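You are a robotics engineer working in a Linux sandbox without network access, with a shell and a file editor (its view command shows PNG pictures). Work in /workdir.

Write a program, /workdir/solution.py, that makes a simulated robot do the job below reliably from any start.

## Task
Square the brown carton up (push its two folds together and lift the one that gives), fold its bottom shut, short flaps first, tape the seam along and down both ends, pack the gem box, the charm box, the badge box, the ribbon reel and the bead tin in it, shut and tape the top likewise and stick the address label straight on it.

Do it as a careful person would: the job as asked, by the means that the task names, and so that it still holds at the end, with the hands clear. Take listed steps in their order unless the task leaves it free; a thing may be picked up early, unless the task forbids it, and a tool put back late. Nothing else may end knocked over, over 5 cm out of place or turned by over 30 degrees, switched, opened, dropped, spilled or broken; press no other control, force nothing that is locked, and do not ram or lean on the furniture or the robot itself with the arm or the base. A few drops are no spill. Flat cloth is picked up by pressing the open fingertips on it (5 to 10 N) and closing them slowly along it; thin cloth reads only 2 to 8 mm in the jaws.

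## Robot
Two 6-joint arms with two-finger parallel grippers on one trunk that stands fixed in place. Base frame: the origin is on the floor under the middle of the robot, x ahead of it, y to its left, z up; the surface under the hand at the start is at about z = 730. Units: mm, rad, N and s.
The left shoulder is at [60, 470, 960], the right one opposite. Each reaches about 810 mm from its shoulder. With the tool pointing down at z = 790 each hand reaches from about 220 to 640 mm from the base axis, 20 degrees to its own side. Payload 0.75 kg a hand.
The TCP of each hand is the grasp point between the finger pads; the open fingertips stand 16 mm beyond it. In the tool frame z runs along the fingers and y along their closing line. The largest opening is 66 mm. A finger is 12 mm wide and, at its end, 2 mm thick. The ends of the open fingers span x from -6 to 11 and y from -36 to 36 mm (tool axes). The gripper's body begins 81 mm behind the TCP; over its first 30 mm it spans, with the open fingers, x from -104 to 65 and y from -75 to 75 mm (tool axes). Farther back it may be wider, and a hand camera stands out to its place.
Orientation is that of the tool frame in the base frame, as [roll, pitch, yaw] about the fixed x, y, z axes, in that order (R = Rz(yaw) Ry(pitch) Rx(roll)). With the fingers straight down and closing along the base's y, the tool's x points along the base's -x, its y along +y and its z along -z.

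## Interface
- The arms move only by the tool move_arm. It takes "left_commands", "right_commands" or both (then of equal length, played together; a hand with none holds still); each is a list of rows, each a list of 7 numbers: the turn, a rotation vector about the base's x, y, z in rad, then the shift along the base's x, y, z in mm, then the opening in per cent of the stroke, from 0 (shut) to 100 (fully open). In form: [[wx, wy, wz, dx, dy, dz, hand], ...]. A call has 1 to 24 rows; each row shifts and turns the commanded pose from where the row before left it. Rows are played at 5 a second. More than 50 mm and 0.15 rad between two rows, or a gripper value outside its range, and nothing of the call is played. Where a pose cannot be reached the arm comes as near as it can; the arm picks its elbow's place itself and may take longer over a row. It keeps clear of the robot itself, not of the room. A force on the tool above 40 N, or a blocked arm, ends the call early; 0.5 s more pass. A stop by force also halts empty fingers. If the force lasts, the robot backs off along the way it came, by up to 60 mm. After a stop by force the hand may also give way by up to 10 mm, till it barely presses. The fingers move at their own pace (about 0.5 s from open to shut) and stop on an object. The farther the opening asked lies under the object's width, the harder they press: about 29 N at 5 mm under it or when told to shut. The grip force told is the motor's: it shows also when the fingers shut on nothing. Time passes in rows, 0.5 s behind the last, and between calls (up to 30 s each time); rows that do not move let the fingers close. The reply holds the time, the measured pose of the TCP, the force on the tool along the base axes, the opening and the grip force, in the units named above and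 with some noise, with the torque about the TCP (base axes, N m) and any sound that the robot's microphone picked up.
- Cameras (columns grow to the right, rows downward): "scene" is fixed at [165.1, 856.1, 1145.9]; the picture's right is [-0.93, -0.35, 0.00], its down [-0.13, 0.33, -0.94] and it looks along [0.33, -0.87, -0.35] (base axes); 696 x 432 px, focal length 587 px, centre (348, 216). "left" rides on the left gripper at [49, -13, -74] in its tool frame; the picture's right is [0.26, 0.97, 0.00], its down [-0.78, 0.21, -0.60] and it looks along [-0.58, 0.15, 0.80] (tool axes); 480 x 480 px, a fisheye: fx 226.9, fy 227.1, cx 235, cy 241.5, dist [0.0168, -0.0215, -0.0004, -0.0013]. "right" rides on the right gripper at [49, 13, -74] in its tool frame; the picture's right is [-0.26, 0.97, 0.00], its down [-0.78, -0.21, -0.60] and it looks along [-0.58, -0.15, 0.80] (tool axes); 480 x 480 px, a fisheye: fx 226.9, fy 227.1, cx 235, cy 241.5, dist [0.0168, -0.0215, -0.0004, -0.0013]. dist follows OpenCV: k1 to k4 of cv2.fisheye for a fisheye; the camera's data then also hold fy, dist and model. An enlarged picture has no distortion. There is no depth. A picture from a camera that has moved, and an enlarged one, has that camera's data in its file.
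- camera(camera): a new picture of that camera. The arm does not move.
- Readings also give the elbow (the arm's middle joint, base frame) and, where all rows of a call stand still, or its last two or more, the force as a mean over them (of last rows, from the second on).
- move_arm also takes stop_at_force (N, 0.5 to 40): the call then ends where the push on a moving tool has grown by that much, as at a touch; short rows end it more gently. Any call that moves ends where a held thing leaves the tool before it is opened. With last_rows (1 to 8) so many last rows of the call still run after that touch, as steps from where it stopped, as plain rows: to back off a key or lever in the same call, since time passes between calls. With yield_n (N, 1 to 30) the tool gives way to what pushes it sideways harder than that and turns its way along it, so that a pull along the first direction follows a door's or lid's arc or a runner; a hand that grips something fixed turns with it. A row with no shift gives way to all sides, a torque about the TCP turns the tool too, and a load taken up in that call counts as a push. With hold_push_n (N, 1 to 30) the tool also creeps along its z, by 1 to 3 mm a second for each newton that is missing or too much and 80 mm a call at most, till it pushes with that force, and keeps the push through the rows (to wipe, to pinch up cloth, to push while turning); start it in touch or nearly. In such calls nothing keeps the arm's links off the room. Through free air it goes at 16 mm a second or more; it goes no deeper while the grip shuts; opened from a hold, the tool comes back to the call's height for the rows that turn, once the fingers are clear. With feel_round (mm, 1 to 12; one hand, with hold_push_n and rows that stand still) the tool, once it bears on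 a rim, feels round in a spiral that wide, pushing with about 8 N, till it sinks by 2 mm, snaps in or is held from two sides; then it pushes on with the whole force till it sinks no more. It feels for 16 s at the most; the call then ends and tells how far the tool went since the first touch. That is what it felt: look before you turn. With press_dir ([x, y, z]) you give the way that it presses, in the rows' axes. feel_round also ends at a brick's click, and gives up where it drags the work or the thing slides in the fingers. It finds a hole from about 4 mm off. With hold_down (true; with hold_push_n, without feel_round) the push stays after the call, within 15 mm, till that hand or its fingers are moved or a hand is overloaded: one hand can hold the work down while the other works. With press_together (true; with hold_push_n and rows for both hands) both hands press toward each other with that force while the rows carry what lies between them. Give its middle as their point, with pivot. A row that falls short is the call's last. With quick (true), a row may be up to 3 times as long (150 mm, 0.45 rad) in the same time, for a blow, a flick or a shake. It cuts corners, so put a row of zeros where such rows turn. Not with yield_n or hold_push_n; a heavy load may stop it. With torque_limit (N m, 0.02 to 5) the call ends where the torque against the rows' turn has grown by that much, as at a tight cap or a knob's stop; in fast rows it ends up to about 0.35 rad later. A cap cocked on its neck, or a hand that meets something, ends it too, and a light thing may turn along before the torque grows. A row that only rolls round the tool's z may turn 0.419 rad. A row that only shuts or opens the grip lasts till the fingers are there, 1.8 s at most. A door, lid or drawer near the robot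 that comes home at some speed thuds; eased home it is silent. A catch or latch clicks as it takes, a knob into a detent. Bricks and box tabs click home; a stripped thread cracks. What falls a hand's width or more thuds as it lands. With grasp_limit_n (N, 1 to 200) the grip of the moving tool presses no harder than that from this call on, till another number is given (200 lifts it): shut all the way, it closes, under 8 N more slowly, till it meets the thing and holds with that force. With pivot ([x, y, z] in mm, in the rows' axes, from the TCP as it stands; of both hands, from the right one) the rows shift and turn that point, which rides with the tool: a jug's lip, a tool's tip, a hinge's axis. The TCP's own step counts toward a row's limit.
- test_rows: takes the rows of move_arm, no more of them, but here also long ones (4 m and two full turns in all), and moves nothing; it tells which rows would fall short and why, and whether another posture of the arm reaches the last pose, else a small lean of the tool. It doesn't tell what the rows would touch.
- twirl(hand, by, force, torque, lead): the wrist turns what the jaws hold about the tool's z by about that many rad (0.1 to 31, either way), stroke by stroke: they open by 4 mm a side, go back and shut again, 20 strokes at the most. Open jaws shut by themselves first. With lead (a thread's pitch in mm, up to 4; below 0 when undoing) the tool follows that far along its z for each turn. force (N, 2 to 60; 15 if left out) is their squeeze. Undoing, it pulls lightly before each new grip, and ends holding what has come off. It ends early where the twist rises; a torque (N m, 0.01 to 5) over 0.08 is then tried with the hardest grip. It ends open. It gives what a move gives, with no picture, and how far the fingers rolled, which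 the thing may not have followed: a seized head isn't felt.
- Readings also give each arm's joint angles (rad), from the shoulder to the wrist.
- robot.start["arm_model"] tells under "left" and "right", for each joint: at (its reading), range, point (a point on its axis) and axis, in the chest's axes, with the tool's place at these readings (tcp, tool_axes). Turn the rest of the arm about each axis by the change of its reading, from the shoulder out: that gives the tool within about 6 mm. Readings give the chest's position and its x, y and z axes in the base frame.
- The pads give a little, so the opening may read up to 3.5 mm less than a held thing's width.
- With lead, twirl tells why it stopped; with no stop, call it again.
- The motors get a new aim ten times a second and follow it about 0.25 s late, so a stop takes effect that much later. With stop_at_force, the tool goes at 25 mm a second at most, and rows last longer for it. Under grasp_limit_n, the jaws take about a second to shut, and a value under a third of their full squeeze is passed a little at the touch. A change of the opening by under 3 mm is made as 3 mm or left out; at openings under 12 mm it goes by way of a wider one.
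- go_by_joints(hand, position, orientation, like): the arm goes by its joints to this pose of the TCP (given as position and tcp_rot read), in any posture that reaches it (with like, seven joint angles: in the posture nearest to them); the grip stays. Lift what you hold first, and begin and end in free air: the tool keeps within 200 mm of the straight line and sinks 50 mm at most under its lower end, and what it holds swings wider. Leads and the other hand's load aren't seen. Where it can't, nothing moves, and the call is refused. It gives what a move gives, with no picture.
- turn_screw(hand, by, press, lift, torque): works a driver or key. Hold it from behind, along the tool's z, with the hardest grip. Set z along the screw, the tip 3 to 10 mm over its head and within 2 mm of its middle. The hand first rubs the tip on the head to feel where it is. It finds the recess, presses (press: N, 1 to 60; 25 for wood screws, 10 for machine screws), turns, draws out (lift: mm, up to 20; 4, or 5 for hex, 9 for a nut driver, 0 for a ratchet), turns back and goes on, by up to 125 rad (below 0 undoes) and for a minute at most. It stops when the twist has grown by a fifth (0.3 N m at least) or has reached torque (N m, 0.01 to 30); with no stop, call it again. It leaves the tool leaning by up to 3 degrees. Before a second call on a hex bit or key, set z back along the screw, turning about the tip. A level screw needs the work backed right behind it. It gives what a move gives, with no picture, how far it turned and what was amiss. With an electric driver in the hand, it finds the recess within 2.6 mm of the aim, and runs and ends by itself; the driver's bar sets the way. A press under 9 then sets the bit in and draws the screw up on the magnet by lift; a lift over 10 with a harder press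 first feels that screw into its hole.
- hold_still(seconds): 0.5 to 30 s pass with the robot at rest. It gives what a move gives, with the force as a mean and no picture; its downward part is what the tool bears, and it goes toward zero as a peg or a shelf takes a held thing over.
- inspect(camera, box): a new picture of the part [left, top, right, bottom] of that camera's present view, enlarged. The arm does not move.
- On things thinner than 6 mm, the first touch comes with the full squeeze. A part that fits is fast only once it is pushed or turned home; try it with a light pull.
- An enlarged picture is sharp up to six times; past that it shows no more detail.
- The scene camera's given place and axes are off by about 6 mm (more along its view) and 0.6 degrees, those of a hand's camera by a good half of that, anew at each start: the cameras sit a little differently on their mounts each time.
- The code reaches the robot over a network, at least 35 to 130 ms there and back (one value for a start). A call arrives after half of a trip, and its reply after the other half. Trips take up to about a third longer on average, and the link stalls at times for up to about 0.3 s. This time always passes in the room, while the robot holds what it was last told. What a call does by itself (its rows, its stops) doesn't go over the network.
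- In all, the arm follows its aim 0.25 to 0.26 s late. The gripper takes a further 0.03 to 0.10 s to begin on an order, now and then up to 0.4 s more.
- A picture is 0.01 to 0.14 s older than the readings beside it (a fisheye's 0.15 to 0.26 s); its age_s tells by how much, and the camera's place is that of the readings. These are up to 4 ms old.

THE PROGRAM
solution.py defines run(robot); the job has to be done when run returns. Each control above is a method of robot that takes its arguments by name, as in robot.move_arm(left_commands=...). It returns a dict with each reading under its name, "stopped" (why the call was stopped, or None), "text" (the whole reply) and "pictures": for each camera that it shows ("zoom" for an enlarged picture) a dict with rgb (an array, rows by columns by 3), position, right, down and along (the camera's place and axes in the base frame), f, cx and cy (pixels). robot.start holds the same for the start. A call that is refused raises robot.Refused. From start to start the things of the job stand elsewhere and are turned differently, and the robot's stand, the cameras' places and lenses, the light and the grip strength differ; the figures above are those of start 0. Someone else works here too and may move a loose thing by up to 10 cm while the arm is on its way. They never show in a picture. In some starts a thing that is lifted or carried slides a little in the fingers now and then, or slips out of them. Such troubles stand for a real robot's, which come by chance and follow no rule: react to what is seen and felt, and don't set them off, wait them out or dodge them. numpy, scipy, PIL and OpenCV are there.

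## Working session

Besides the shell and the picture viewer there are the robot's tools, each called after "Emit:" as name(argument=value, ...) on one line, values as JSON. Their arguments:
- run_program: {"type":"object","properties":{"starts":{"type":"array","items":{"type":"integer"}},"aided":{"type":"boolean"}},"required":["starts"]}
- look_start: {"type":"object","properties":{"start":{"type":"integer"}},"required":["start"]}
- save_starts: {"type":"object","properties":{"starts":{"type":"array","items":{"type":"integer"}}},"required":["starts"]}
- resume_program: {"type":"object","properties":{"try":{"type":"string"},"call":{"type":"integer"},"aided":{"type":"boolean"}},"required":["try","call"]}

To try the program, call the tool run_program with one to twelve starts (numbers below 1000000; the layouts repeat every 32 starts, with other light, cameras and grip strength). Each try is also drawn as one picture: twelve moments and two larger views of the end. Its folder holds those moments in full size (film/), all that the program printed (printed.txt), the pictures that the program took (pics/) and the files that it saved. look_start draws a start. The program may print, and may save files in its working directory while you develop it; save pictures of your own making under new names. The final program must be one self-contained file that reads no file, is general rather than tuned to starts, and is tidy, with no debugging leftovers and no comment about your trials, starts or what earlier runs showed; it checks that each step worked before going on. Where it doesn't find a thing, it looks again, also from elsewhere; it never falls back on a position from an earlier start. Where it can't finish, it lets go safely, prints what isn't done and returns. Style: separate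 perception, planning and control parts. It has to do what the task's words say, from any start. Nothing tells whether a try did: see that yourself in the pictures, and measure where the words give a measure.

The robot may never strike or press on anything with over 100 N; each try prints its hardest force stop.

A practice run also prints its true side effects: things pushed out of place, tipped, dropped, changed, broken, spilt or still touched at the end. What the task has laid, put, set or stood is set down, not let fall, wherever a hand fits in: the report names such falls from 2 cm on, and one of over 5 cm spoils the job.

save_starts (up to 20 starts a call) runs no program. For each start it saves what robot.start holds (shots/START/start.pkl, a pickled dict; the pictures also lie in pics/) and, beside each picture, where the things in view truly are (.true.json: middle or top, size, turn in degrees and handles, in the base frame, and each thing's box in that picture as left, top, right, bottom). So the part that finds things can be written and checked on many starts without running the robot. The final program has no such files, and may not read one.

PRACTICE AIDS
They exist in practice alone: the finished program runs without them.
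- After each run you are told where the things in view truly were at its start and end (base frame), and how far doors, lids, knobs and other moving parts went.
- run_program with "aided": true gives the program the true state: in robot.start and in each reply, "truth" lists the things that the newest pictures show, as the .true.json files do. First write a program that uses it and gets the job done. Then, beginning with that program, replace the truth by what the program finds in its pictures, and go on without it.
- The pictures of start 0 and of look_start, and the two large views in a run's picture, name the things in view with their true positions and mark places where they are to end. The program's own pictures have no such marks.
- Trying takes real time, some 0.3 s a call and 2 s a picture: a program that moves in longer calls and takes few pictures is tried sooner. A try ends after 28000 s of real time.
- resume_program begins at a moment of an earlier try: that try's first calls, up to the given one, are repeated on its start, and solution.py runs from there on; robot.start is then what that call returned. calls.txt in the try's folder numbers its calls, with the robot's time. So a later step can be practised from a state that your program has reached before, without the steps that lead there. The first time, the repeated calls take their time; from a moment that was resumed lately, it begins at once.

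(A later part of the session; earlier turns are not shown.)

Emit:
run_program(starts=[64,65,67,70,71,73,75,76,77,78,79,80], aided=true)

```text
start 64: the program ran to its end; ended at 1112 s after 688 calls; force stops 0; side effects: none; picture: runs/095_start64/film.png
truly, at the start (base frame, mm): brown carton middle [394.0, 3.0, 732.0], turned -70.0 degrees; gem box middle [522.0, 225.0, 744.0], turned -125.0 degrees; brown carton inside top [357.0, -10.0, 808.0], turned -70.0 degrees; charm box middle [405.0, 206.0, 745.0], turned -165.0 degrees; badge box middle [531.0, 389.0, 742.0], turned 77.0 degrees; ribbon reel middle [419.0, 303.0, 744.0], turned 28.0 degrees; bead tin middle [630.0, 352.0, 743.0], turned -41.0 degrees; address label middle [528.0, -500.0, 805.0], turned -85.0 degrees; brown carton back wall middle [445.0, -138.0, 741.0], turned to 178.0 degrees (shut 90.0, open 0.0); brown carton back bottom flap middle [366.0, -166.0, 741.0], turned to 0.0 degrees (shut 90.0, open 0.0); brown carton back top flap middle [524.0, -110.0, 741.0], turned to 0.0 degrees (shut 90.0, open 0.0); brown carton front bottom flap middle [315.0, -25.0, 732.0], turned to 0.0 degrees (shut 90.0, open 0.0); brown carton left wall middle [383.0, 36.0, 738.0], turned to 2.0 degrees (shut 90.0, open 0.0); brown carton left bottom flap middle [307.0, 10.0, 738.0], turned to 0.0 degrees (shut 90.0, open 0.0); brown carton front top flap middle [473.0, 31.0, 732.0], turned to 0.0 degrees (shut 90.0, open 0.0); brown carton left top flap middle [458.0, 63.0, 738.0], turned to 0.0 degrees (shut 90.0, open 0.0)
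truly, at the end (base frame, mm): brown carton middle [496.0, -48.0, 777.0], turned -24.0 degrees; address label middle [451.0, -148.0, 826.0], turned 66.0 degrees; brown carton left top flap middle [394.0, -88.0, 819.0], turned to 90.0 degrees (shut 90.0, open 0.0); brown carton back top flap middle [443.0, -151.0, 823.0], turned to 90.3 degrees (shut 90.0, open 0.0); brown carton back wall middle [428.0, -186.0, 777.0], turned to 87.7 degrees (shut 90.0, open 0.0); brown carton left wall middle [360.0, -71.0, 777.0], turned to 92.3 degrees (shut 90.0, open 0.0); brown carton front top flap middle [480.0, -83.0, 823.0], turned to 90.2 degrees (shut 90.0, open 0.0); red tape gun middle [508.0, -337.0, 759.0], turned -1.0 degrees; label feeder middle [554.0, -497.0, 767.0], turned -85.0 degrees; carton leaflet middle [734.0, 11.0, 863.0], turned -98.0 degrees
truly, parts that move: brown carton back wall turns from 90 (shut) to 0 (open) degrees: 178 at the start, 46.4 to 178 on the way, 87.7 at the end; brown carton back bottom flap turns from 90 (shut) to 0 (open) degrees: 0 at the start, -1.6 to 90.3 on the way, 90 at the end; brown carton back top flap turns from 90 (shut) to 0 (open) degrees: 0 at the start, -2 to 90.4 on the way, 90.3 at the end; brown carton front bottom flap turns from 90 (shut) to 0 (open) degrees: 0 at the start, -1.5 to 90.4 on the way, 90 at the end; brown carton left wall turns from 90 (shut) to 0 (open) degrees: 2 at the start, 2 to 133.6 on the way, 92.3 at the end; brown carton left bottom flap turns from 90 (shut) to 0 (open) degrees: 0 at the start, 0 to 150.8 on the way, 89.7 at the end; brown carton front top flap turns from 90 (shut) to 0 (open) degrees: 0 at the start, 0 to 90.4 on the way, 90.2 at the end; brown carton left top flap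 turns from 90 (shut) to 0 (open) degrees: 0 at the start, 0 to 152.8 on the way, 90 at the end
== survey 85 (cpu 17) [400   6  20   2]
   table 731.9 E 295 gun [ 504.9 -327.7] label [ 534.3 -497.     5.5] shares [ 8.5  9.3  9.4  9.   9.5 10.   9.7 10. ]
== square 138 (cpu 4) [493  46   0  89]
spot [425 -75 148  52  55  29  26  32  35  54  58  59  52  36]
== stand 156 (cpu 3) [422 -69 149  83]
   short [2.9 3.2 1.6] [-5.1  2.2  1.2]
   [164] STOP stopped in row 1 (right hand): the held thing left the tool <shut_carton:2273 fold_short_flaps:2115>
   gun 0.92 [ 4.9 -1.3 -2. ]
   tape + + + + + + + + + + + + + + +
== tape 268 (cpu 3) [417 -81 145  92]
turn [437.  -36.1] 22.1
== turn 300 (cpu 1) [436 -33  70  88]
spot [390  45 142  40  20  24  51]
== pack 481 (cpu 6) [390  45 143  87]
spot [425 -60 148  52  55  23  27  34  47  33  28  65]
   short [3.5 4.1 0.3] [-4.6  2.2  1.3]
   gun 0.93 [-2.5 -1.3  2.9]
   tape + + + + + + + + + + + + + 12 +
== tape2 619 (cpu 3) [418 -73 151  86]
label -30.0 25.0 1 25.32
   label [-2.5  1.5  0.1 16.6] 0.89
   label on top [-2.6 33.1 -0.2]
== label 688 (cpu 3) [ 466 -114  156   87]

start 65: the program ran to its end; ended at 1114 s after 699 calls; force stops 0; side effects: none; picture: runs/095_start65/film.png
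truly, at the start (base frame, mm): brown carton middle [460.0, 80.0, 732.0], turned -90.0 degrees; gem box middle [380.0, 421.0, 744.0], turned -55.0 degrees; brown carton inside top [420.0, 80.0, 808.0], turned -90.0 degrees; charm box middle [486.0, 463.0, 745.0], turned 130.0 degrees; badge box middle [359.0, 238.0, 742.0], turned -20.0 degrees; ribbon reel middle [455.0, 284.0, 744.0], turned 162.0 degrees; bead tin middle [622.0, 427.0, 743.0], turned 68.0 degrees; address label middle [515.0, -440.0, 805.0], turned -90.0 degrees; brown carton back bottom flap middle [376.0, -70.0, 741.0], turned to 0.0 degrees (shut 90.0, open 0.0); brown carton back wall middle [460.0, -70.0, 741.0], turned to 178.0 degrees (shut 90.0, open 0.0); brown carton front bottom flap middle [376.0, 80.0, 732.0], turned to 0.0 degrees (shut 90.0, open 0.0); brown carton left bottom flap middle [380.0, 115.0, 738.0], turned to 0.0 degrees (shut 90.0, open 0.0); brown carton back top flap middle [544.0, -70.0, 741.0], turned to 0.0 degrees (shut 90.0, open 0.0); brown carton left wall middle [460.0, 115.0, 738.0], turned to 2.0 degrees (shut 90.0, open 0.0); brown carton front top flap middle [544.0, 80.0, 732.0], turned to 0.0 degrees (shut 90.0, open 0.0); brown carton left top flap middle [540.0, 115.0, 738.0], turned to 0.0 degrees (shut 90.0, open 0.0)
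truly, at the end (base frame, mm): brown carton middle [519.0, -37.0, 777.0], turned -24.0 degrees; address label middle [479.0, -136.0, 825.0], turned 66.0 degrees; brown carton left top flap middle [420.0, -78.0, 819.0], turned to 90.0 degrees (shut 90.0, open 0.0); brown carton back top flap middle [472.0, -142.0, 823.0], turned to 90.3 degrees (shut 90.0, open 0.0); brown carton back wall middle [457.0, -177.0, 777.0], turned to 89.9 degrees (shut 90.0, open 0.0); brown carton front top flap middle [504.0, -72.0, 823.0], turned to 90.2 degrees (shut 90.0, open 0.0); brown carton left wall middle [386.0, -62.0, 777.0], turned to 90.1 degrees (shut 90.0, open 0.0); red tape gun middle [506.0, -289.0, 759.0], turned 1.0 degrees; label feeder middle [541.0, -440.0, 767.0], turned -90.0 degrees; carton leaflet middle [777.0, 5.0, 863.0], turned -90.0 degrees
truly, parts that move: brown carton back bottom flap turns from 90 (shut) to 0 (open) degrees: 0 at the start, -2 to 90.5 on the way, 90 at the end; brown carton back wall turns from 90 (shut) to 0 (open) degrees: 178 at the start, 45 to 178 on the way, 89.9 at the end; brown carton front bottom flap turns from 90 (shut) to 0 (open) degrees: 0 at the start, -1.5 to 90.6 on the way, 90 at the end; brown carton left bottom flap turns from 90 (shut) to 0 (open) degrees: 0 at the start, 0 to 154.4 on the way, 89.7 at the end; brown carton back top flap turns from 90 (shut) to 0 (open) degrees: 0 at the start, -3.1 to 90.4 on the way, 90.3 at the end; brown carton left wall turns from 90 (shut) to 0 (open) degrees: 2 at the start, 2 to 94.9 on the way, 90.1 at the end; brown carton front top flap turns from 90 (shut) to 0 (open) degrees: 0 at the start, 0 to 90.4 on the way, 90.2 at the end; brown carton left top flap turns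 from 90 (shut) to 0 (open) degrees: 0 at the start, 0 to 152.5 on the way, 90 at the end
== survey 85 (cpu 18) [461  77   0   2]
   table 728.7 E 291 gun [ 498.9 -284. ] label [ 514.2 -443.6   -0.3] shares [9.8 9.6 9.7 9.5 9.5 9.1 9.1 9.9]
== square 140 (cpu 4) [496  65  -4  91]
spot [425 -75 148  56  30  29  42  32  36  53  57  60  48  36]
== stand 164 (cpu 3) [419 -65 150  84]
   short [2.7 4.3 1.4] [-7.7  2.1  1.2]
   [172] STOP stopped in row 3 (left hand): the held thing left the tool <shut_carton:2273 fold_short_flaps:2115>
   gun 0.95 [ 2.1 -0.6 -4. ]
   tape + + + + + + + + + + + + + 10 10
== tape 277 (cpu 3) [411 -77 147  90]
turn [431.3 -31.7] 20.26
== turn 308 (cpu 1) [431 -27  71  90]
spot [405  45 135  59  20  21  49]
== pack 490 (cpu 5) [409  44 135  85]
spot [425 -60 148  56  40  20  41  31  48  32  27  64]
   short [ 2.3  3.  -1.3] [-2.5  2.1 -1.4]
   gun 0.97 [-8.1  0.1  1.2]
   tape + + + + + + + + + + + + + + +
== tape2 631 (cpu 3) [418 -65 149  89]
label -10.0 25.0 1 22.63
   label [-3.  -0.3  1.3 17.1] 0.96
   label on top [-3.5 29.7  0.1]
== label 699 (cpu 2) [ 487 -112  156   90]

start 67: the program ran to its end; ended at 1138 s after 712 calls; force stops 0; side effects: none; picture: runs/095_start67/film.png
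truly, at the start (base frame, mm): brown carton middle [384.0, 59.0, 732.0], turned -96.0 degrees; gem box middle [658.0, 332.0, 744.0], turned 94.0 degrees; brown carton inside top [345.0, 63.0, 808.0], turned -96.0 degrees; charm box middle [564.0, 141.0, 745.0], turned -97.0 degrees; badge box middle [390.0, 361.0, 742.0], turned 51.0 degrees; ribbon reel middle [526.0, 383.0, 744.0], turned -166.0 degrees; bead tin middle [419.0, 257.0, 743.0], turned -93.0 degrees; address label middle [586.0, -508.0, 805.0], turned -66.0 degrees; brown carton back wall middle [369.0, -90.0, 741.0], turned to 178.0 degrees (shut 90.0, open 0.0); brown carton back bottom flap middle [285.0, -82.0, 741.0], turned to 0.0 degrees (shut 90.0, open 0.0); brown carton back top flap middle [452.0, -99.0, 741.0], turned to 0.0 degrees (shut 90.0, open 0.0); brown carton front bottom flap middle [301.0, 67.0, 732.0], turned to 0.0 degrees (shut 90.0, open 0.0); brown carton left wall middle [388.0, 94.0, 738.0], turned to 2.0 degrees (shut 90.0, open 0.0); brown carton left bottom flap middle [308.0, 102.0, 738.0], turned to 0.0 degrees (shut 90.0, open 0.0); brown carton front top flap middle [468.0, 50.0, 732.0], turned to 0.0 degrees (shut 90.0, open 0.0); brown carton left top flap middle [467.0, 85.0, 738.0], turned to 0.0 degrees (shut 90.0, open 0.0)
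truly, at the end (base frame, mm): brown carton middle [505.0, -33.0, 777.0], turned -26.0 degrees; address label middle [457.0, -131.0, 826.0], turned 64.0 degrees; brown carton back top flap middle [449.0, -134.0, 823.0], turned to 90.3 degrees (shut 90.0, open 0.0); brown carton left top flap middle [402.0, -70.0, 819.0], turned to 90.0 degrees (shut 90.0, open 0.0); brown carton back wall middle [433.0, -169.0, 777.0], turned to 87.7 degrees (shut 90.0, open 0.0); brown carton left wall middle [368.0, -52.0, 777.0], turned to 92.3 degrees (shut 90.0, open 0.0); brown carton front top flap middle [488.0, -67.0, 823.0], turned to 90.2 degrees (shut 90.0, open 0.0); red tape gun middle [460.0, -327.0, 759.0], turned 2.0 degrees; carton leaflet middle [728.0, -5.0, 863.0], turned -94.0 degrees
truly, parts that move: brown carton back wall turns from 90 (shut) to 0 (open) degrees: 178 at the start, 45 to 178 on the way, 87.7 at the end; brown carton back bottom flap turns from 90 (shut) to 0 (open) degrees: 0 at the start, -2.8 to 90.4 on the way, 90 at the end; brown carton back top flap turns from 90 (shut) to 0 (open) degrees: 0 at the start, -1.9 to 90.5 on the way, 90.3 at the end; brown carton front bottom flap turns from 90 (shut) to 0 (open) degrees: 0 at the start, -2.4 to 90.4 on the way, 90 at the end; brown carton left wall turns from 90 (shut) to 0 (open) degrees: 2 at the start, 2 to 135 on the way, 92.3 at the end; brown carton left bottom flap turns from 90 (shut) to 0 (open) degrees: 0 at the start, -0.5 to 153.4 on the way, 89.7 at the end; brown carton front top flap turns from 90 (shut) to 0 (open) degrees: 0 at the start, 0 to 90.4 on the way, 90.2 at the end; brown carton left top flap turns from 90 (shut) to 0 (open) degrees: 0 at the start, 0 to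 154.8 on the way, 90 at the end
== survey 85 (cpu 17) [385  60  -6   2]
   table 728.3 E 241 gun [ 452.7 -329.8] label [ 591.  -507.3   23.8] shares [ 9.1  8.8  9.9  9.1 10.   8.6  9.8  9.7]
== square 142 (cpu 4) [473  11 -14  91]
spot [425 -75 148 106  36  29  36  33  36  53  57  60  52  36]
== stand 164 (cpu 2) [441 -77 151  82]
   short [3.8 6.2 1.3] [-6.6  2.5 -1. ]
   gun 0.96 [-6.9  0.5 10.1]
   tape + + + + + + + + + + + + + + +
== tape 273 (cpu 3) [439 -85 144  93]
turn [459.2 -40.2] 18.41
== turn 304 (cpu 1) [458 -36  70  88]
spot [405  45 135 109  51  21  49]
spot [405  30 135 109  59  44]
== pack 510 (cpu 6) [402  37 136  88]
spot [425 -60 148 106  36  20  36  30  48  32  27  64]
   short [2.  3.3 0. ] [-4.6  3.  -0.8]
   gun 0.95 [-1.9 -0.8 -2.3]
   tape + + + + + + + + + + + + + + +
== tape2 650 (cpu 11) [428 -66 151  88]
label -30.0 25.0 1 25.64
   label [-2.4 -1.   0.4 15.7] 0.93
   label on top [-3.1 33.2  0. ]
== label 712 (cpu 2) [470 -99 155  88]

start 70: the program ran to its end; ended at 1160 s after 711 calls; force stops 0; side effects: none; picture: runs/095_start70/film.png
truly, at the start (base frame, mm): brown carton middle [410.0, 80.0, 732.0], turned -90.0 degrees; gem box middle [299.0, 367.0, 744.0], turned -98.0 degrees; brown carton inside top [370.0, 80.0, 808.0], turned -90.0 degrees; charm box middle [442.0, 356.0, 745.0], turned -160.0 degrees; badge box middle [472.0, 459.0, 742.0], turned -96.0 degrees; ribbon reel middle [456.0, 235.0, 744.0], turned 127.0 degrees; bead tin middle [530.0, 365.0, 743.0], turned -54.0 degrees; address label middle [465.0, -440.0, 805.0], turned -90.0 degrees; brown carton back bottom flap middle [326.0, -70.0, 741.0], turned to 0.0 degrees (shut 90.0, open 0.0); brown carton front bottom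 flap middle [326.0, 80.0, 732.0], turned to 0.0 degrees (shut 90.0, open 0.0); brown carton back wall middle [410.0, -70.0, 741.0], turned to 178.0 degrees (shut 90.0, open 0.0); brown carton left bottom flap middle [330.0, 115.0, 738.0], turned to 0.0 degrees (shut 90.0, open 0.0); brown carton left wall middle [410.0, 115.0, 738.0], turned to 2.0 degrees (shut 90.0, open 0.0); brown carton back top flap middle [494.0, -70.0, 741.0], turned to 0.0 degrees (shut 90.0, open 0.0); brown carton front top flap middle [494.0, 80.0, 732.0], turned to 0.0 degrees (shut 90.0, open 0.0); brown carton left top flap middle [490.0, 115.0, 738.0], turned to 0.0 degrees (shut 90.0, open 0.0)
truly, at the end (base frame, mm): brown carton middle [530.0, -49.0, 777.0], turned -22.0 degrees; address label middle [491.0, -153.0, 825.0], turned 68.0 degrees; brown carton left top flap middle [429.0, -92.0, 819.0], turned to 90.0 degrees (shut 90.0, open 0.0); brown carton back top flap middle [481.0, -153.0, 823.0], turned to 90.3 degrees (shut 90.0, open 0.0); brown carton back wall middle [466.0, -189.0, 777.0], turned to 87.8 degrees (shut 90.0, open 0.0); brown carton left wall middle [395.0, -76.0, 777.0], turned to 92.2 degrees (shut 90.0, open 0.0); brown carton front top flap middle [516.0, -84.0, 823.0], turned to 90.2 degrees (shut 90.0, open 0.0); red tape gun middle [463.0, -286.0, 759.0], turned 2.0 degrees; brown carton right top flap middle [567.0, -145.0, 819.0], turned to 90.0 degrees (shut 90.0, open 0.0); label feeder middle [491.0, -440.0, 767.0], turned -90.0 degrees; carton leaflet middle [729.0, 6.0, 863.0], turned -89.0 degrees
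truly, parts that move: brown carton back bottom flap turns from 90 (shut) to 0 (open) degrees: 0 at the start, -1.9 to 90.4 on the way, 90 at the end; brown carton front bottom flap turns from 90 (shut) to 0 (open) degrees: 0 at the start, -1.5 to 90.5 on the way, 90 at the end; brown carton back wall turns from 90 (shut) to 0 (open) degrees: 178 at the start, 45 to 178 on the way, 87.8 at the end; brown carton left bottom flap turns from 90 (shut) to 0 (open) degrees: 0 at the start, 0 to 152.6 on the way, 89.7 at the end; brown carton left wall turns from 90 (shut) to 0 (open) degrees: 2 at the start, 2 to 135 on the way, 92.2 at the end; brown carton back top flap turns from 90 (shut) to 0 (open) degrees: 0 at the start, -1.5 to 90.4 on the way, 90.3 at the end; brown carton front top flap turns from 90 (shut) to 0 (open) degrees: 0 at the start, 0 to 90.3 on the way, 90.2 at the end; brown carton left top flap turns from 90 (shut) to 0 (open) degrees: 0 at the start, 0 to 152.6 on the way, 90 at the end
== survey 85 (cpu 16) [409  80   0   2]
   table 729.1 E 239 gun [ 448.2 -279.5] label [ 464.2 -439.3   -0.1] shares [ 9.6  9.2 10.   9.8  9.5  9.8  9.  10. ]
== square 142 (cpu 5) [473  80 -10  91]
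spot [415 -60 152  98  26  41  52  50  27  63  61  83  38  36]
== stand 165 (cpu 2) [407 -55 153  84]
   short [ 3.1  3.3 -0.3] [-6.6  3.   0.4]
   gun 0.95 [-0.8 -0.9  1.3]
   tape + + + + + + + + + + + + + + 12
== tape 280 (cpu 3) [407 -63 147  93]
turn [427. -18.] 16.91
== turn 311 (cpu 1) [425 -17  71  88]
spot [420  30 135 126  59  38  43]
== pack 502 (cpu 4) [424  30 135  87]
spot [425 -60 148 108  22  21  51  31  48  33  27  65]
   short [ 3.2  4.5 -0.2] [-4.6  1.9 -0.3]
   gun 0.95 [ 2.1 -0.9 -2.7]
   tape + + + + + + + + + + + + + + 11
== tape2 642 (cpu 3) [426 -72 149  88]
label -20.0 30.0 1 18.91
   label [-0.4 -0.8  0.1 16.8] 0.88
   label on top [-6.7 33.5  0. ]
== label 711 (cpu 2) [ 497 -118  158   88]

start 71: the program ran to its end; ended at 1371 s after 834 calls; force stops 2, the hardest at 40 N; side effects: oc label is still touched; oc carton back top is still touched; oc ribbon does not stay where it was left; oc charm does not stay where it was left; oc gem does not stay where it was left; oc carton does not stay where it was left; picture: runs/095_start71/film.png
truly, at the start (base frame, mm): gem box middle [396.0, 229.0, 744.0], turned -23.0 degrees; brown carton inside top [377.0, 25.0, 808.0], turned -104.0 degrees; charm box middle [651.0, 185.0, 745.0], turned 30.0 degrees; badge box middle [578.0, 360.0, 742.0], turned 158.0 degrees; ribbon reel middle [338.0, 322.0, 744.0], turned 28.0 degrees; bead tin middle [498.0, 259.0, 743.0], turned 176.0 degrees; address label middle [564.0, -560.0, 805.0], turned -68.0 degrees; brown carton back bottom flap middle [298.0, -110.0, 741.0], turned to 0.0 degrees (shut 90.0, open 0.0); brown carton right bottom flap middle [294.0, -145.0, 734.0], turned to -0.0 degrees (shut 90.0, open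 0.0); brown carton back wall middle [380.0, -130.0, 741.0], turned to 178.0 degrees (shut 90.0, open 0.0); brown carton front bottom flap middle [334.0, 36.0, 732.0], turned to 0.0 degrees (shut 90.0, open 0.0); brown carton right wall middle [371.0, -164.0, 734.0], turned to 2.0 degrees (shut 90.0, open 0.0); brown carton left bottom flap middle [346.0, 69.0, 738.0], turned to 0.0 degrees (shut 90.0, open 0.0); brown carton left wall middle [423.0, 50.0, 738.0], turned to 2.0 degrees (shut 90.0, open 0.0); brown carton back top flap middle [461.0, -149.0, 741.0], turned to 0.0 degrees (shut 90.0, open 0.0); brown carton right top flap middle [449.0, -183.0, 734.0], turned to -0.0 degrees (shut 90.0, open 0.0)
truly, at the end (base frame, mm): brown carton middle [610.0, -466.0, 1137.0], turned -134.0 degrees; address label middle [497.0, -449.0, 1096.0], turned 18.0 degrees; brown carton right top flap middle [502.0, -478.0, 1169.0], turned to 89.7 degrees (shut 90.0, open 0.0); brown carton back top flap middle [497.0, -455.0, 1088.0], turned to 89.1 degrees (shut 90.0, open 0.0); brown carton front top flap middle [560.0, -436.0, 1128.0], turned to 90.0 degrees (shut 90.0, open 0.0); brown carton back wall middle [484.0, -505.0, 1058.0], turned to 89.4 degrees (shut 90.0, open 0.0); brown carton right wall middle [504.0, -530.0, 1190.0], turned to 90.6 degrees (shut 90.0, open 0.0); brown carton back bottom flap middle [535.0, -536.0, 1067.0], turned to 89.2 degrees (shut 90.0, open 0.0); brown carton front bottom flap middle [598.0, -516.0, 1107.0], turned to 89.7 degrees (shut 90.0, open 0.0); label feeder middle [588.0, -550.0, 767.0], turned -68.0 degrees; red tape gun middle [605.0, -366.0, 759.0], turned -1.0 degrees
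truly, parts that move: brown carton back bottom flap turns from 90 (shut) to 0 (open) degrees: 0 at the start, -1.9 to 90.5 on the way, 89.2 at the end; brown carton right bottom flap turns from 90 (shut) to 0 (open) degrees: -0 at the start, -0 to 155.2 on the way, 89.7 at the end; brown carton back wall turns from 90 (shut) to 0 (open) degrees: 178 at the start, 45.9 to 178 on the way, 89.4 at the end; brown carton front bottom flap turns from 90 (shut) to 0 (open) degrees: 0 at the start, -1.5 to 90.5 on the way, 89.7 at the end; brown carton right wall turns from 90 (shut) to 0 (open) degrees: 2 at the start, 2 to 134.1 on the way, 90.6 at the end; brown carton left bottom flap turns from 90 (shut) to 0 (open) degrees: 0 at the start, 0 to 153.6 on the way, 89.7 at the end; brown carton left wall turns from 90 (shut) to 0 (open) degrees: 2 at the start, 2 to 94.1 on the way, 90.6 at the end; brown carton back top flap turns from 90 (shut) to 0 (open) degrees: 0 at the start, -2.8 to 90.4 on the way, 89.1 at the end
== survey 85 (cpu 18) [414  17 -14   2]
   table 730.4 E 239 gun [ 445.8 -379.9] label [ 559.  -561.1   21.9] shares [8.8 8.9 9.3 9.1 9.4 9.5 9.1 9.4]
== square 142 (cpu 5) [493  56  -7  89]
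spot [425 -75 148 108  50  29  24  32  35  54  57  59  48  37]
== stand 166 (cpu 2) [423 -69 148  83]
   short [2.4 3.5 0.6] [-6.4  2.5  2.1]
   [174] STOP stopped in row 3 (left hand): the held thing left the tool <shut_carton:2273 fold_short_flaps:2115>
   gun 0.95 [  9.3  -1.3 -12.3]
   tape + + + + + + + + + + + + + 8 8
== tape 277 (cpu 3) [425 -90 146  91]
turn [445.3 -44.9] 21.79
== turn 308 (cpu 1) [447 -44  70  90]
spot [330  15 112  36  21  42  62  22]
the gem box sits askew in the fingers; backing off
     at [344] pack_item:2360 put_in:2329
the gem box sits askew in the fingers; backing off
     at [386] pack_item:2360 put_in:2329
== pack 574 (cpu 23) [330  17 112  90]
spot [425 -60 148 108  50  22  24  32  47  33  28  65]
   short [ 4.6  4.2 -0.4] [-4.2  3.5  0.5]
   gun 0.95 [ 1.8 -1.1 -0.3]
   tape + + + + + + + + + + + + + + +
== tape2 715 (cpu 3) [414 -76 150  90]
label -10.0 25.0 1 22.61
   label [-2.5  1.  -0.2 17.7] 0.81
   [752] STOP stopped in row 2 (right hand): the force on the tool passed its limit at 40 N (the readings are from after the stop) <stick_label:2434 lay_label:2421>
a move ended early; backing off
     at [752] stick_label:2434 lay_label:2421 move:1659
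   [803] STOP stopped in row 5 (right hand): the force on the tool passed its limit at 40 N (the readings are from after the stop) <stick_label:2430 go:1762>
a move ended early; backing off
     at [803] stick_label:2430 find_carton:1851 find:1841 seek:1830 look_at:1791 fly:1773 go:1762 swing:1724
the left hand cannot reach its place; backing off
     at [828] stick_label:2430 find_carton:1851 find:1839 look_at:1791 fly:1769
the left hand cannot reach its place; backing off
     at [832] stick_label:2430 find_carton:1851 find:1839 look_at:1791 fly:1769
FAILED Stuck('the left hand cannot reach its place')

start 73: the program ran to its end; ended at 1172 s after 723 calls; force stops 0; side effects: none; picture: runs/095_start73/film.png
truly, at the start (base frame, mm): brown carton middle [352.0, 102.0, 732.0], turned -85.0 degrees; gem box middle [604.0, 423.0, 744.0], turned -27.0 degrees; brown carton inside top [313.0, 99.0, 808.0], turned -85.0 degrees; charm box middle [321.0, 440.0, 745.0], turned -134.0 degrees; badge box middle [311.0, 325.0, 742.0], turned 103.0 degrees; ribbon reel middle [488.0, 322.0, 744.0], turned 100.0 degrees; bead tin middle [476.0, 444.0, 743.0], turned -26.0 degrees; address label middle [414.0, -429.0, 805.0], turned -99.0 degrees; brown carton back bottom flap middle [281.0, -54.0, 741.0], turned to 0.0 degrees (shut 90.0, open 0.0); brown carton front bottom flap middle [269.0, 95.0, 732.0], turned to 0.0 degrees (shut 90.0, open 0.0); brown carton back wall middle [365.0, -47.0, 741.0], turned to 178.0 degrees (shut 90.0, open 0.0); brown carton left bottom flap middle [270.0, 131.0, 738.0], turned to 0.0 degrees (shut 90.0, open 0.0); brown carton left wall middle [349.0, 137.0, 738.0], turned to 2.0 degrees (shut 90.0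, open 0.0); brown carton back top flap middle [448.0, -40.0, 741.0], turned to 0.0 degrees (shut 90.0, open 0.0); brown carton front top flap middle [436.0, 109.0, 732.0], turned to 0.0 degrees (shut 90.0, open 0.0); brown carton left top flap middle [429.0, 144.0, 738.0], turned to 0.0 degrees (shut 90.0, open 0.0)
truly, at the end (base frame, mm): brown carton middle [407.0, -168.0, 777.0], turned 158.0 degrees; address label middle [430.0, -129.0, 825.0], turned 68.0 degrees; brown carton front top flap middle [421.0, -132.0, 823.0], turned to 90.3 degrees (shut 90.0, open 0.0); brown carton right top flap middle [369.0, -70.0, 819.0], turned to 90.8 degrees (shut 90.0, open 0.0); brown carton back top flap middle [455.0, -62.0, 823.0], turned to 90.2 degrees (shut 90.0, open 0.0); brown carton right wall middle [335.0, -55.0, 777.0], turned to 91.5 degrees (shut 90.0, open 0.0); red tape gun middle [459.0, -290.0, 759.0], turned 1.0 degrees; brown carton back wall middle [469.0, -27.0, 777.0], turned to 88.5 degrees (shut 90.0, open 0.0); label feeder middle [441.0, -434.0, 767.0], turned -99.0 degrees
truly, parts that move: brown carton back bottom flap turns from 90 (shut) to 0 (open) degrees: 0 at the start, -2.1 to 90.4 on the way, 90 at the end; brown carton front bottom flap turns from 90 (shut) to 0 (open) degrees: 0 at the start, -2 to 90.4 on the way, 90 at the end; brown carton back wall turns from 90 (shut) to 0 (open) degrees: 178 at the start, 46 to 178 on the way, 88.5 at the end; brown carton left bottom flap turns from 90 (shut) to 0 (open) degrees: 0 at the start, 0 to 170.1 on the way, 89.7 at the end; brown carton left wall turns from 90 (shut) to 0 (open) degrees: 2 at the start, 2 to 134 on the way, 91.5 at the end; brown carton back top flap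 turns from 90 (shut) to 0 (open) degrees: 0 at the start, -1.6 to 90.4 on the way, 90.2 at the end; brown carton front top flap turns from 90 (shut) to 0 (open) degrees: 0 at the start, -1.9 to 90.5 on the way, 90.3 at the end; brown carton left top flap turns from 90 (shut) to 0 (open) degrees: 0 at the start, 0 to 155.6 on the way, 90.6 at the end
== survey 85 (cpu 17) [358 100   5   2]
   table 730.5 E 243 gun [ 450.8 -283. ] label [ 414.5 -431.6   -9.2] shares [8.7 9.1 9.6 9.5 9.8 8.7 9.4 9.9]
== square 152 (cpu 6) [457 119  -4  90]
spot [415 -60 152  94  22  41  50  49  26  63  61  83  38  36]
== stand 173 (cpu 4) [419 -62 151  91]
   short [4.1 5.2 0.5] [-8.2  3.6  1.6]
   [184] STOP stopped in row 3 (right hand): the held thing left the tool <shut_carton:2273 fold_short_flaps:2115>
   gun 0.76 [-1.5 -0.3  2.4]
   tape + + + + + + + + + + + + + + +
== tape 294 (cpu 3) [417 -71 148  92]
turn [437.5 -25.7] 18.52
== turn 327 (cpu 1) [435 -22  70  89]
spot [420  30 135 122  22  38  43]
== pack 514 (cpu 4) [426  26 135  85]
spot [415 -60 148  94  21  17  51  26  42  34  25  68]
   short [ 4.3  3.8 -2. ] [-4.6  2.1  0.6]
   [548] STOP stopped in row 3 (left hand): the held thing left the tool <shut_carton:2273 fold_short_flaps:2115>
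   gun 0.9 [ 0.8 -0.6 -2.1]
   tape + + + + + + + + + + + ? + 10 11
   tape + + + + + + + + + + + + + + +
== tape2 662 (cpu 8) [413 -75 152  88]
label -30.0 35.0 1 18.14
   label [-1.1 -1.4 -0.8 14.8] 0.95
   label on top [-4.6 33.1  0.4]
== label 723 (cpu 2) [441 -99 157  89]

start 75: the program ran to its end; ended at 1294 s after 776 calls; force stops 0; side effects: none; picture: runs/095_start75/film.png
truly, at the start (base frame, mm): brown carton middle [495.0, 28.0, 732.0], turned -93.0 degrees; gem box middle [385.0, 216.0, 744.0], turned 175.0 degrees; brown carton inside top [455.0, 30.0, 808.0], turned -93.0 degrees; charm box middle [494.0, 231.0, 745.0], turned 77.0 degrees; badge box middle [403.0, 356.0, 742.0], turned 177.0 degrees; ribbon reel middle [588.0, 197.0, 744.0], turned -126.0 degrees; bead tin middle [618.0, 304.0, 743.0], turned -9.0 degrees; address label middle [571.0, -505.0, 805.0], turned -79.0 degrees; brown carton back bottom flap middle [403.0, -117.0, 741.0], turned to 0.0 degrees (shut 90.0, open 0.0); brown carton front bottom flap middle [411.0, 32.0, 732.0], turned to 0.0 degrees (shut 90.0, open 0.0); brown carton back wall middle [487.0, -122.0, 741.0], turned to 178.0 degrees (shut 90.0, open 0.0); brown carton left bottom flap middle [417.0, 67.0, 738.0], turned to 0.0 degrees (shut 90.0, open 0.0); brown carton left wall middle [497.0, 63.0, 738.0], turned to 2.0 degrees (shut 90.0, open 0.0); brown carton back top flap middle [571.0, -126.0, 741.0], turned to 0.0 degrees (shut 90.0, open 0.0); brown carton front top flap middle [579.0, 23.0, 732.0], turned to 0.0 degrees (shut 90.0, open 0.0); brown carton left top flap middle [576.0, 59.0, 738.0], turned to 0.0 degrees (shut 90.0, open 0.0)
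truly, at the end (base frame, mm): brown carton middle [480.0, -28.0, 777.0], turned -25.0 degrees; address label middle [433.0, -127.0, 826.0], turned 65.0 degrees; brown carton back top flap middle [426.0, -129.0, 823.0], turned to 90.3 degrees (shut 90.0, open 0.0); brown carton left top flap middle [378.0, -66.0, 819.0], turned to 90.0 degrees (shut 90.0, open 0.0); brown carton back wall middle [409.0, -164.0, 777.0], turned to 87.8 degrees (shut 90.0, open 0.0); brown carton left wall middle [344.0, -48.0, 777.0], turned to 92.2 degrees (shut 90.0, open 0.0); brown carton front top flap middle [464.0, -62.0, 823.0], turned to 90.2 degrees (shut 90.0, open 0.0); red tape gun middle [506.0, -335.0, 759.0], turned 0.0 degrees
truly, parts that move: brown carton back bottom flap turns from 90 (shut) to 0 (open) degrees: 0 at the start, -1.9 to 90.6 on the way, 90 at the end; brown carton front bottom flap turns from 90 (shut) to 0 (open) degrees: 0 at the start, -1.5 to 90.6 on the way, 90 at the end; brown carton back wall turns from 90 (shut) to 0 (open) degrees: 178 at the start, 45.9 to 178 on the way, 87.8 at the end; brown carton left bottom flap turns from 90 (shut) to 0 (open) degrees: 0 at the start, 0 to 157.6 on the way, 89.7 at the end; brown carton left wall turns from 90 (shut) to 0 (open) degrees: 2 at the start, 2 to 134.1 on the way, 92.2 at the end; brown carton back top flap turns from 90 (shut) to 0 (open) degrees: 0 at the start, -1.9 to 90.4 on the way, 90.3 at the end; brown carton front top flap turns from 90 (shut) to 0 (open) degrees: 0 at the start, 0 to 90.4 on the way, 90.2 at the end; brown carton left top flap turns from 90 (shut) to 0 (open) degrees: 0 at the start, 0 to 153.9 on the way, 90 at the end
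== survey 85 (cpu 17) [499  30  -3   2]
   table 727.6 E 295 gun [ 505.4 -328.4] label [ 577.6 -502.8   10.6] shares [ 8.1  9.2  9.3  8.2  9.4 10.   9.7  9.8]
== square 128 (cpu 3) [502  29  -3  90]
spot [425 -75 148  52  70  29  27  33  36  53  56  60  48  37]
== stand 150 (cpu 3) [431 -77 148  83]
   short [1.7 3.1 0.1] [-7.8  2.4  1.3]
   [158] STOP stopped in row 2 (right hand): the held thing left the tool <shut_carton:2273 fold_short_flaps:2115>
   gun 0.98 [-2.2 -0.5  3.3]
   tape + + + + + + + + + + + + + 6 7
== tape 263 (cpu 5) [431 -99 149  93]
turn [450.9 -54.2] 12.97
== turn 294 (cpu 1) [449 -53  69  88]
spot [390   0 105  40  58  18  45  20]
the badge box sits askew in the fingers; backing off
     at [365] pack_item:2360 put_in:2329
the badge box sits askew in the fingers; backing off
     at [407] pack_item:2360 put_in:2329
spot [405  30 135  55  69  26  44]
== pack 573 (cpu 17) [413  23 134  81]
spot [425 -60 148  52  84  19  28  30  48  32  26  64]
   short [ 3.1  3.6 -0.2] [-2.5  0.8  0.8]
   gun 0.97 [-5.8 -1.   4.5]
   tape + + + + + + + + + + + + + + +
== tape2 712 (cpu 12) [425 -68 151  88]
label -30.0 25.0 1 25.62
   label [ 0.9  2.6  0.2 17.9] 0.79
   label on top [-4.2 32.8  0.6]
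== label 776 (cpu 2) [450 -94 154  88]

start 76: the program ran to its end; ended at 1199 s after 723 calls; force stops 0; side effects: none; picture: runs/095_start76/film.png
truly, at the start (base frame, mm): brown carton middle [385.0, 105.0, 732.0], turned -90.0 degrees; gem box middle [451.0, 353.0, 744.0], turned 0.0 degrees; brown carton inside top [345.0, 105.0, 808.0], turned -90.0 degrees; charm box middle [318.0, 367.0, 745.0], turned -172.0 degrees; badge box middle [319.0, 457.0, 742.0], turned 173.0 degrees; ribbon reel middle [573.0, 270.0, 744.0], turned -140.0 degrees; bead tin middle [436.0, 457.0, 743.0], turned -86.0 degrees; address label middle [563.0, -411.0, 805.0], turned -61.0 degrees; brown carton back wall middle [385.0, -45.0, 741.0], turned to 178.0 degrees (shut 90.0, open 0.0); brown carton back bottom flap middle [302.0, -45.0, 741.0], turned to 0.0 degrees (shut 90.0, open 0.0); brown carton back top flap middle [469.0, -45.0, 741.0], turned to 0.0 degrees (shut 90.0, open 0.0); brown carton front bottom flap middle [301.0, 105.0, 732.0], turned to 0.0 degrees (shut 90.0, open 0.0); brown carton left wall middle [385.0, 140.0, 738.0], turned to 2.0 degrees (shut 90.0, open 0.0); brown carton left bottom flap middle [305.0, 140.0, 738.0], turned to 0.0 degrees (shut 90.0, open 0.0); brown carton front top flap middle [469.0, 105.0, 732.0], turned to 0.0 degrees (shut 90.0, open 0.0); brown carton left top flap middle [465.0, 140.0, 738.0], turned to 0.0 degrees (shut 90.0, open 0.0)
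truly, at the end (base frame, mm): brown carton middle [401.0, 103.0, 777.0], turned 8.0 degrees; gem box middle [448.0, 49.0, 751.0], turned 96.0 degrees; charm box middle [468.0, -9.0, 779.0], turned 98.0 degrees; badge box middle [399.0, 55.0, 746.0], turned -84.0 degrees; ribbon reel middle [410.0, -23.0, 749.0], turned 160.0 degrees; bead tin middle [492.0, 51.0, 765.0], turned 62.0 degrees; address label middle [563.0, -411.0, 805.0], turned -61.0 degrees; label feeder middle [586.0, -398.0, 767.0], turned -61.0 degrees; red tape gun middle [460.0, -238.0, 759.0], turned 3.0 degrees
truly, parts that move: brown carton back wall turns from 90 (shut) to 0 (open) degrees: 178 at the start, 45.7 to 178 on the way, 91.1 at the end; brown carton back bottom flap turns from 90 (shut) to 0 (open) degrees: 0 at the start, -1.6 to 90.4 on the way, 89.9 at the end; brown carton back top flap turns from 90 (shut) to 0 (open) degrees: 0 at the start, -3.8 to 7.9 on the way, 1.4 at the end; brown carton front bottom flap turns from 90 (shut) to 0 (open) degrees: 0 at the start, -0.3 to 90.4 on the way, 89.9 at the end; brown carton left wall turns from 90 (shut) to 0 (open) degrees: 2 at the start, 2 to 134.3 on the way, 88.9 at the end; brown carton left bottom flap turns from 90 (shut) to 0 (open) degrees: 0 at the start, 0 to 156.6 on the way, 89.7 at the end; brown carton front top flap turns from 90 (shut) to 0 (open) degrees: 0 at the start, -0.5 to 5.5 on the way, 1.2 at the end; brown carton left top flap turns from 90 (shut) to 0 (open) degrees: 0 at the start, 0 to 162.4 on the way, 95.2 at the end
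== survey 85 (cpu 18) [386 102   0   2]
   table 729.9 E 239 gun [ 445.6 -234.4] label [ 557.3 -416.7   28. ] shares [8.8 9.3 9.  9.6 9.9 8.8 9.6 9.9]
== square 140 (cpu 5) [478 124 -12  89]
spot [375 -30 156  58  23  24  57  44  30  70  59  59  27  36]
== stand 162 (cpu 5) [373 -25 157  84]
   short [ 2.5  1.5 -0.5] [-6.3  4.5 -0.7]
   [173] STOP stopped in row 2 (left hand): the held thing left the tool <shut_carton:2273 fold_short_flaps:2115>
   gun 0.94 [-0.2 -1.4  2.2]
   tape + + + + + + + + + + + 0 -1 11 10
   tape + + + + + + + + + + + 0 -1 + 11
   gun 0.95 [ 4.8 -1.  -3.5]
   tape + + + + + + + + + + + + + 8 9
== tape 363 (cpu 5) [375 -47 158  89]
turn [394.8  -1.7] 11.29
== turn 397 (cpu 14) [396  -2  50  92]
spot [420  30 135 126  64  38  43]
== pack 594 (cpu 4) [422  27 134  91]
spot [425 -30 152 108  16  19  58  27  21  35  35  71]
no clear way for the right hand; backing off
     at [615] shut_carton:2272 stand_for_shutting:2090 stand_at_best:2083 find_carton:1851 find:1839 look_at:1791 fly:1773 go:1762 route:1051
   short [ 2.3  2.2 -0.1] [-5.6  2.3  1.9]
   [634] STOP stopped in row 3 (left hand): the held thing left the tool <shut_carton:2273 fold_short_flaps:2115>
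a long flap catches on the short ones; backing off
     at [653] shut_carton:2276 fold_long_flaps:2157
   [657] heard: thud <>
spot [425 -30 152 108  16  19  58  27  21  35  35  71]
no clear way for the right hand; backing off
     at [677] shut_carton:2272 stand_for_shutting:2090 stand_at_best:2083 find_carton:1851 find:1839 look_at:1791 fly:1773 go:1762 route:1051
   short [ 0.9 -3.1 -3. ] [ 6.   0.8 -6. ]
   [698] STOP stopped in row 1 (left hand): the held thing left the tool <shut_carton:2273 fold_short_flaps:2115>
a long flap catches on the short ones; backing off
     at [717] shut_carton:2276 fold_long_flaps:2157
   [721] heard: thud <>
FAILED Stuck('a long flap catches on the short ones')

start 77: the program ran to its end; ended at 1918 s after 1125 calls; force stops 0; side effects: none; picture: runs/095_start77/film.png
truly, at the start (base frame, mm): gem box middle [553.0, 309.0, 744.0], turned -119.0 degrees; brown carton inside top [407.0, 96.0, 808.0], turned -92.0 degrees; charm box middle [381.0, 313.0, 745.0], turned 71.0 degrees; badge box middle [408.0, 404.0, 742.0], turned 171.0 degrees; ribbon reel middle [428.0, 500.0, 744.0], turned 73.0 degrees; bead tin middle [657.0, 392.0, 743.0], turned 45.0 degrees; address label middle [516.0, -407.0, 805.0], turned -90.0 degrees; brown carton back bottom flap middle [358.0, -52.0, 741.0], turned to 0.0 degrees (shut 90.0, open 0.0); brown carton back wall middle [441.0, -55.0, 741.0], turned to 178.0 degrees (shut 90.0, open 0.0); brown carton front bottom flap middle [362.0, 98.0, 732.0], turned to 0.0 degrees (shut 90.0, open 0.0); brown carton left bottom flap middle [367.0, 133.0, 738.0], turned to 0.0 degrees (shut 90.0, open 0.0); brown carton right wall middle [440.0, -90.0, 734.0], turned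 to 2.0 degrees (shut 90.0, open 0.0); brown carton left wall middle [447.0, 130.0, 738.0], turned to 2.0 degrees (shut 90.0, open 0.0); brown carton back top flap middle [525.0, -57.0, 741.0], turned to 0.0 degrees (shut 90.0, open 0.0); brown carton left top flap middle [527.0, 128.0, 738.0], turned to 0.0 degrees (shut 90.0, open 0.0); brown carton front top flap middle [530.0, 93.0, 732.0], turned to 0.0 degrees (shut 90.0, open 0.0)
truly, at the end (base frame, mm): brown carton middle [560.0, -14.0, 777.0], turned -15.0 degrees; address label middle [531.0, -119.0, 825.0], turned 75.0 degrees; brown carton left top flap middle [466.0, -69.0, 819.0], turned to 90.0 degrees (shut 90.0, open 0.0); brown carton back top flap middle [524.0, -123.0, 823.0], turned to 90.3 degrees (shut 90.0, open 0.0); brown carton back wall middle [514.0, -160.0, 777.0], turned to 87.6 degrees (shut 90.0, open 0.0); brown carton front top flap middle [550.0, -50.0, 823.0], turned to 90.2 degrees (shut 90.0, open 0.0); brown carton left wall middle [429.0, -58.0, 777.0], turned to 92.4 degrees (shut 90.0, open 0.0); brown carton right top flap middle [609.0, -104.0, 819.0], turned to 90.0 degrees (shut 90.0, open 0.0); red tape gun middle [565.0, -249.0, 759.0], turned -4.0 degrees; label feeder middle [548.0, -408.0, 767.0], turned -91.0 degrees; carton leaflet middle [818.0, 74.0, 863.0], turned -89.0 degrees
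truly, parts that move: brown carton back bottom flap turns from 90 (shut) to 0 (open) degrees: 0 at the start, -2 to 90.4 on the way, 90 at the end; brown carton back wall turns from 90 (shut) to 0 (open) degrees: 178 at the start, 45.9 to 178 on the way, 87.6 at the end; brown carton front bottom flap turns from 90 (shut) to 0 (open) degrees: 0 at the start, -1.9 to 90.5 on the way, 90 at the end; brown carton left bottom flap turns from 90 (shut) to 0 (open) degrees: 0 at the start, 0 to 156.6 on the way, 89.7 at the end; brown carton right wall turns from 90 (shut) to 0 (open) degrees: 2 at the start, 2 to 134.1 on the way, 92.4 at the end; brown carton left wall turns from 90 (shut) to 0 (open) degrees: 2 at the start, 2 to 134.1 on the way, 92.4 at the end; brown carton back top flap turns from 90 (shut) to 0 (open) degrees: 0 at the start, -1.8 to 90.5 on the way, 90.3 at the end; brown carton left top flap turns from 90 (shut) to 0 (open) degrees: 0 at the start, 0 to 154.9 on the way, 90 at the end
 update:1858
the tape gun is not where it was; backing off
     at [249] shut_carton:2277 tape_seam:2204 persist:1950 take_gun:2185 update:1858
the tape gun is not where it was; backing off
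     at [297] take_gun:2185 update:1858
the tape gun is not where it was; backing off
     at [308] take_gun:2185 update:1858
the tape gun is not where it was; backing off
     at [319] take_gun:2185 update:1858
the tape gun is not where it was; backing off
     at [330] take_gun:2185 update:1858
the tape gun is not where it was; backing off
     at [333] shut_carton:2277 tape_seam:2204 persist:1950 take_gun:2185 update:1858
the tape gun is not where it was; backing off
     at [381] take_gun:2185 update:1858
   gun 0.93 [-0.7 -1.1  1.2]
   tape + + + + + + + + + + + + + 9 7
== tape 446 (cpu 7) [429 -69 150  92]
turn [448.9 -24.4] 14.07
== turn 477 (cpu 1) [451 -23  70  88]
spot [420  60 135  28  73  24  51]
the bead tin is not where it was; backing off
     at [603] pack_item:2358 take_item:2303 update:1858
== pack 684 (cpu 4) [408  46 139  88]
spot [445 -45 148  30  34  21  24  49  23  27  33  62]
   short [ 3.7  4.4 -1.7] [-4.3  2.5 -0.7]
   [771] STOP stopped in row 6 (right hand): the held thing left the tool <shut_carton:2277 tape_seam:2204 take_gun:2195>
the grip was lost; backing off
     at [771] take_gun:2195 move:1659
   gun 0.91 [ 5.2 -1.3  0.2]
the tape gun has caught; backing off
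     at [814] shut_carton:2277 tape_seam:2236 roll:2216
   gun 0.93 [ 0.3 -0.8  2. ]
   [892] STOP stopped in row 8 (right hand): the held thing left the tool <shut_carton:2277 tape_seam:2249>
the grip was lost; backing off
     at [892] shut_carton:2277 tape_seam:2249 put_back:1884 move:1659
the tape gun is not where it was; backing off
     at [929] take_gun:2185 update:1858
the tape gun is not where it was; backing off
     at [939] take_gun:2185 update:1858
the tape gun is not where it was; backing off
     at [949] take_gun:2185 update:1858
the tape gun is not where it was; backing off
     at [959] take_gun:2185 update:1858
the tape gun is not where it was; backing off
     at [962] shut_carton:2277 tape_seam:2204 persist:1950 take_gun:2185 update:1858
the tape gun is not where it was; backing off
     at [988] take_gun:2185 update:1858
   gun 0.95 [-3.5 -1.2  2.1]
   tape + + + + + + + + + + + + + + 11
== tape2 1057 (cpu 8) [453 -59 153  88]
label -30.0 35.0 1 17.18
   label [ 0.9 -0.6 -0.2 14.8] 0.96
   label on top [-3.3 33.6  0.3]
== label 1125 (cpu 2) [532 -91 164  88]

start 78: the program ran to its end; ended at 1262 s after 752 calls; force stops 0; side effects: none; picture: runs/095_start78/film.png
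truly, at the start (base frame, mm): brown carton middle [410.0, 80.0, 732.0], turned -90.0 degrees; gem box middle [322.0, 265.0, 744.0], turned -103.0 degrees; brown carton inside top [370.0, 80.0, 808.0], turned -90.0 degrees; charm box middle [431.0, 222.0, 745.0], turned 1.0 degrees; badge box middle [518.0, 441.0, 742.0], turned -107.0 degrees; ribbon reel middle [587.0, 164.0, 744.0], turned -3.0 degrees; bead tin middle [635.0, 334.0, 743.0], turned -147.0 degrees; address label middle [465.0, -440.0, 805.0], turned -90.0 degrees; brown carton left wall middle [410.0, 115.0, 738.0], turned to 2.0 degrees (shut 90.0, open 0.0); brown carton back bottom flap middle [326.0, -70.0, 741.0], turned to 0.0 degrees (shut 90.0, open 0.0); brown carton left top flap middle [490.0, 115.0, 738.0], turned to 0.0 degrees (shut 90.0, open 0.0); brown carton left bottom flap middle [330.0, 115.0, 738.0], turned to 0.0 degrees (shut 90.0, open 0.0); brown carton back wall middle [410.0, -70.0, 741.0], turned to 178.0 degrees (shut 90.0, open 0.0); brown carton front bottom flap middle [326.0, 80.0, 732.0], turned to 0.0 degrees (shut 90.0, open 0.0); brown carton front top flap middle [494.0, 80.0, 732.0], turned to 0.0 degrees (shut 90.0, open 0.0); brown carton back top flap middle [494.0, -70.0, 741.0], turned to 0.0 degrees (shut 90.0, open 0.0)
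truly, at the end (base frame, mm): brown carton middle [406.0, -172.0, 777.0], turned 155.0 degrees; address label middle [432.0, -137.0, 825.0], turned 65.0 degrees; brown carton front top flap middle [422.0, -138.0, 823.0], turned to 90.3 degrees (shut 90.0, open 0.0); brown carton right top flap middle [374.0, -74.0, 819.0], turned to 90.0 degrees (shut 90.0, open 0.0); brown carton right wall middle [340.0, -56.0, 777.0], turned to 92.3 degrees (shut 90.0, open 0.0); brown carton back top flap middle [461.0, -71.0, 823.0], turned to 90.1 degrees (shut 90.0, open 0.0); red tape gun middle [468.0, -284.0, 759.0], turned 0.0 degrees; brown carton back wall middle [477.0, -36.0, 777.0], turned to 87.7 degrees (shut 90.0, open 0.0); label feeder middle [491.0, -440.0, 767.0], turned -90.0 degrees
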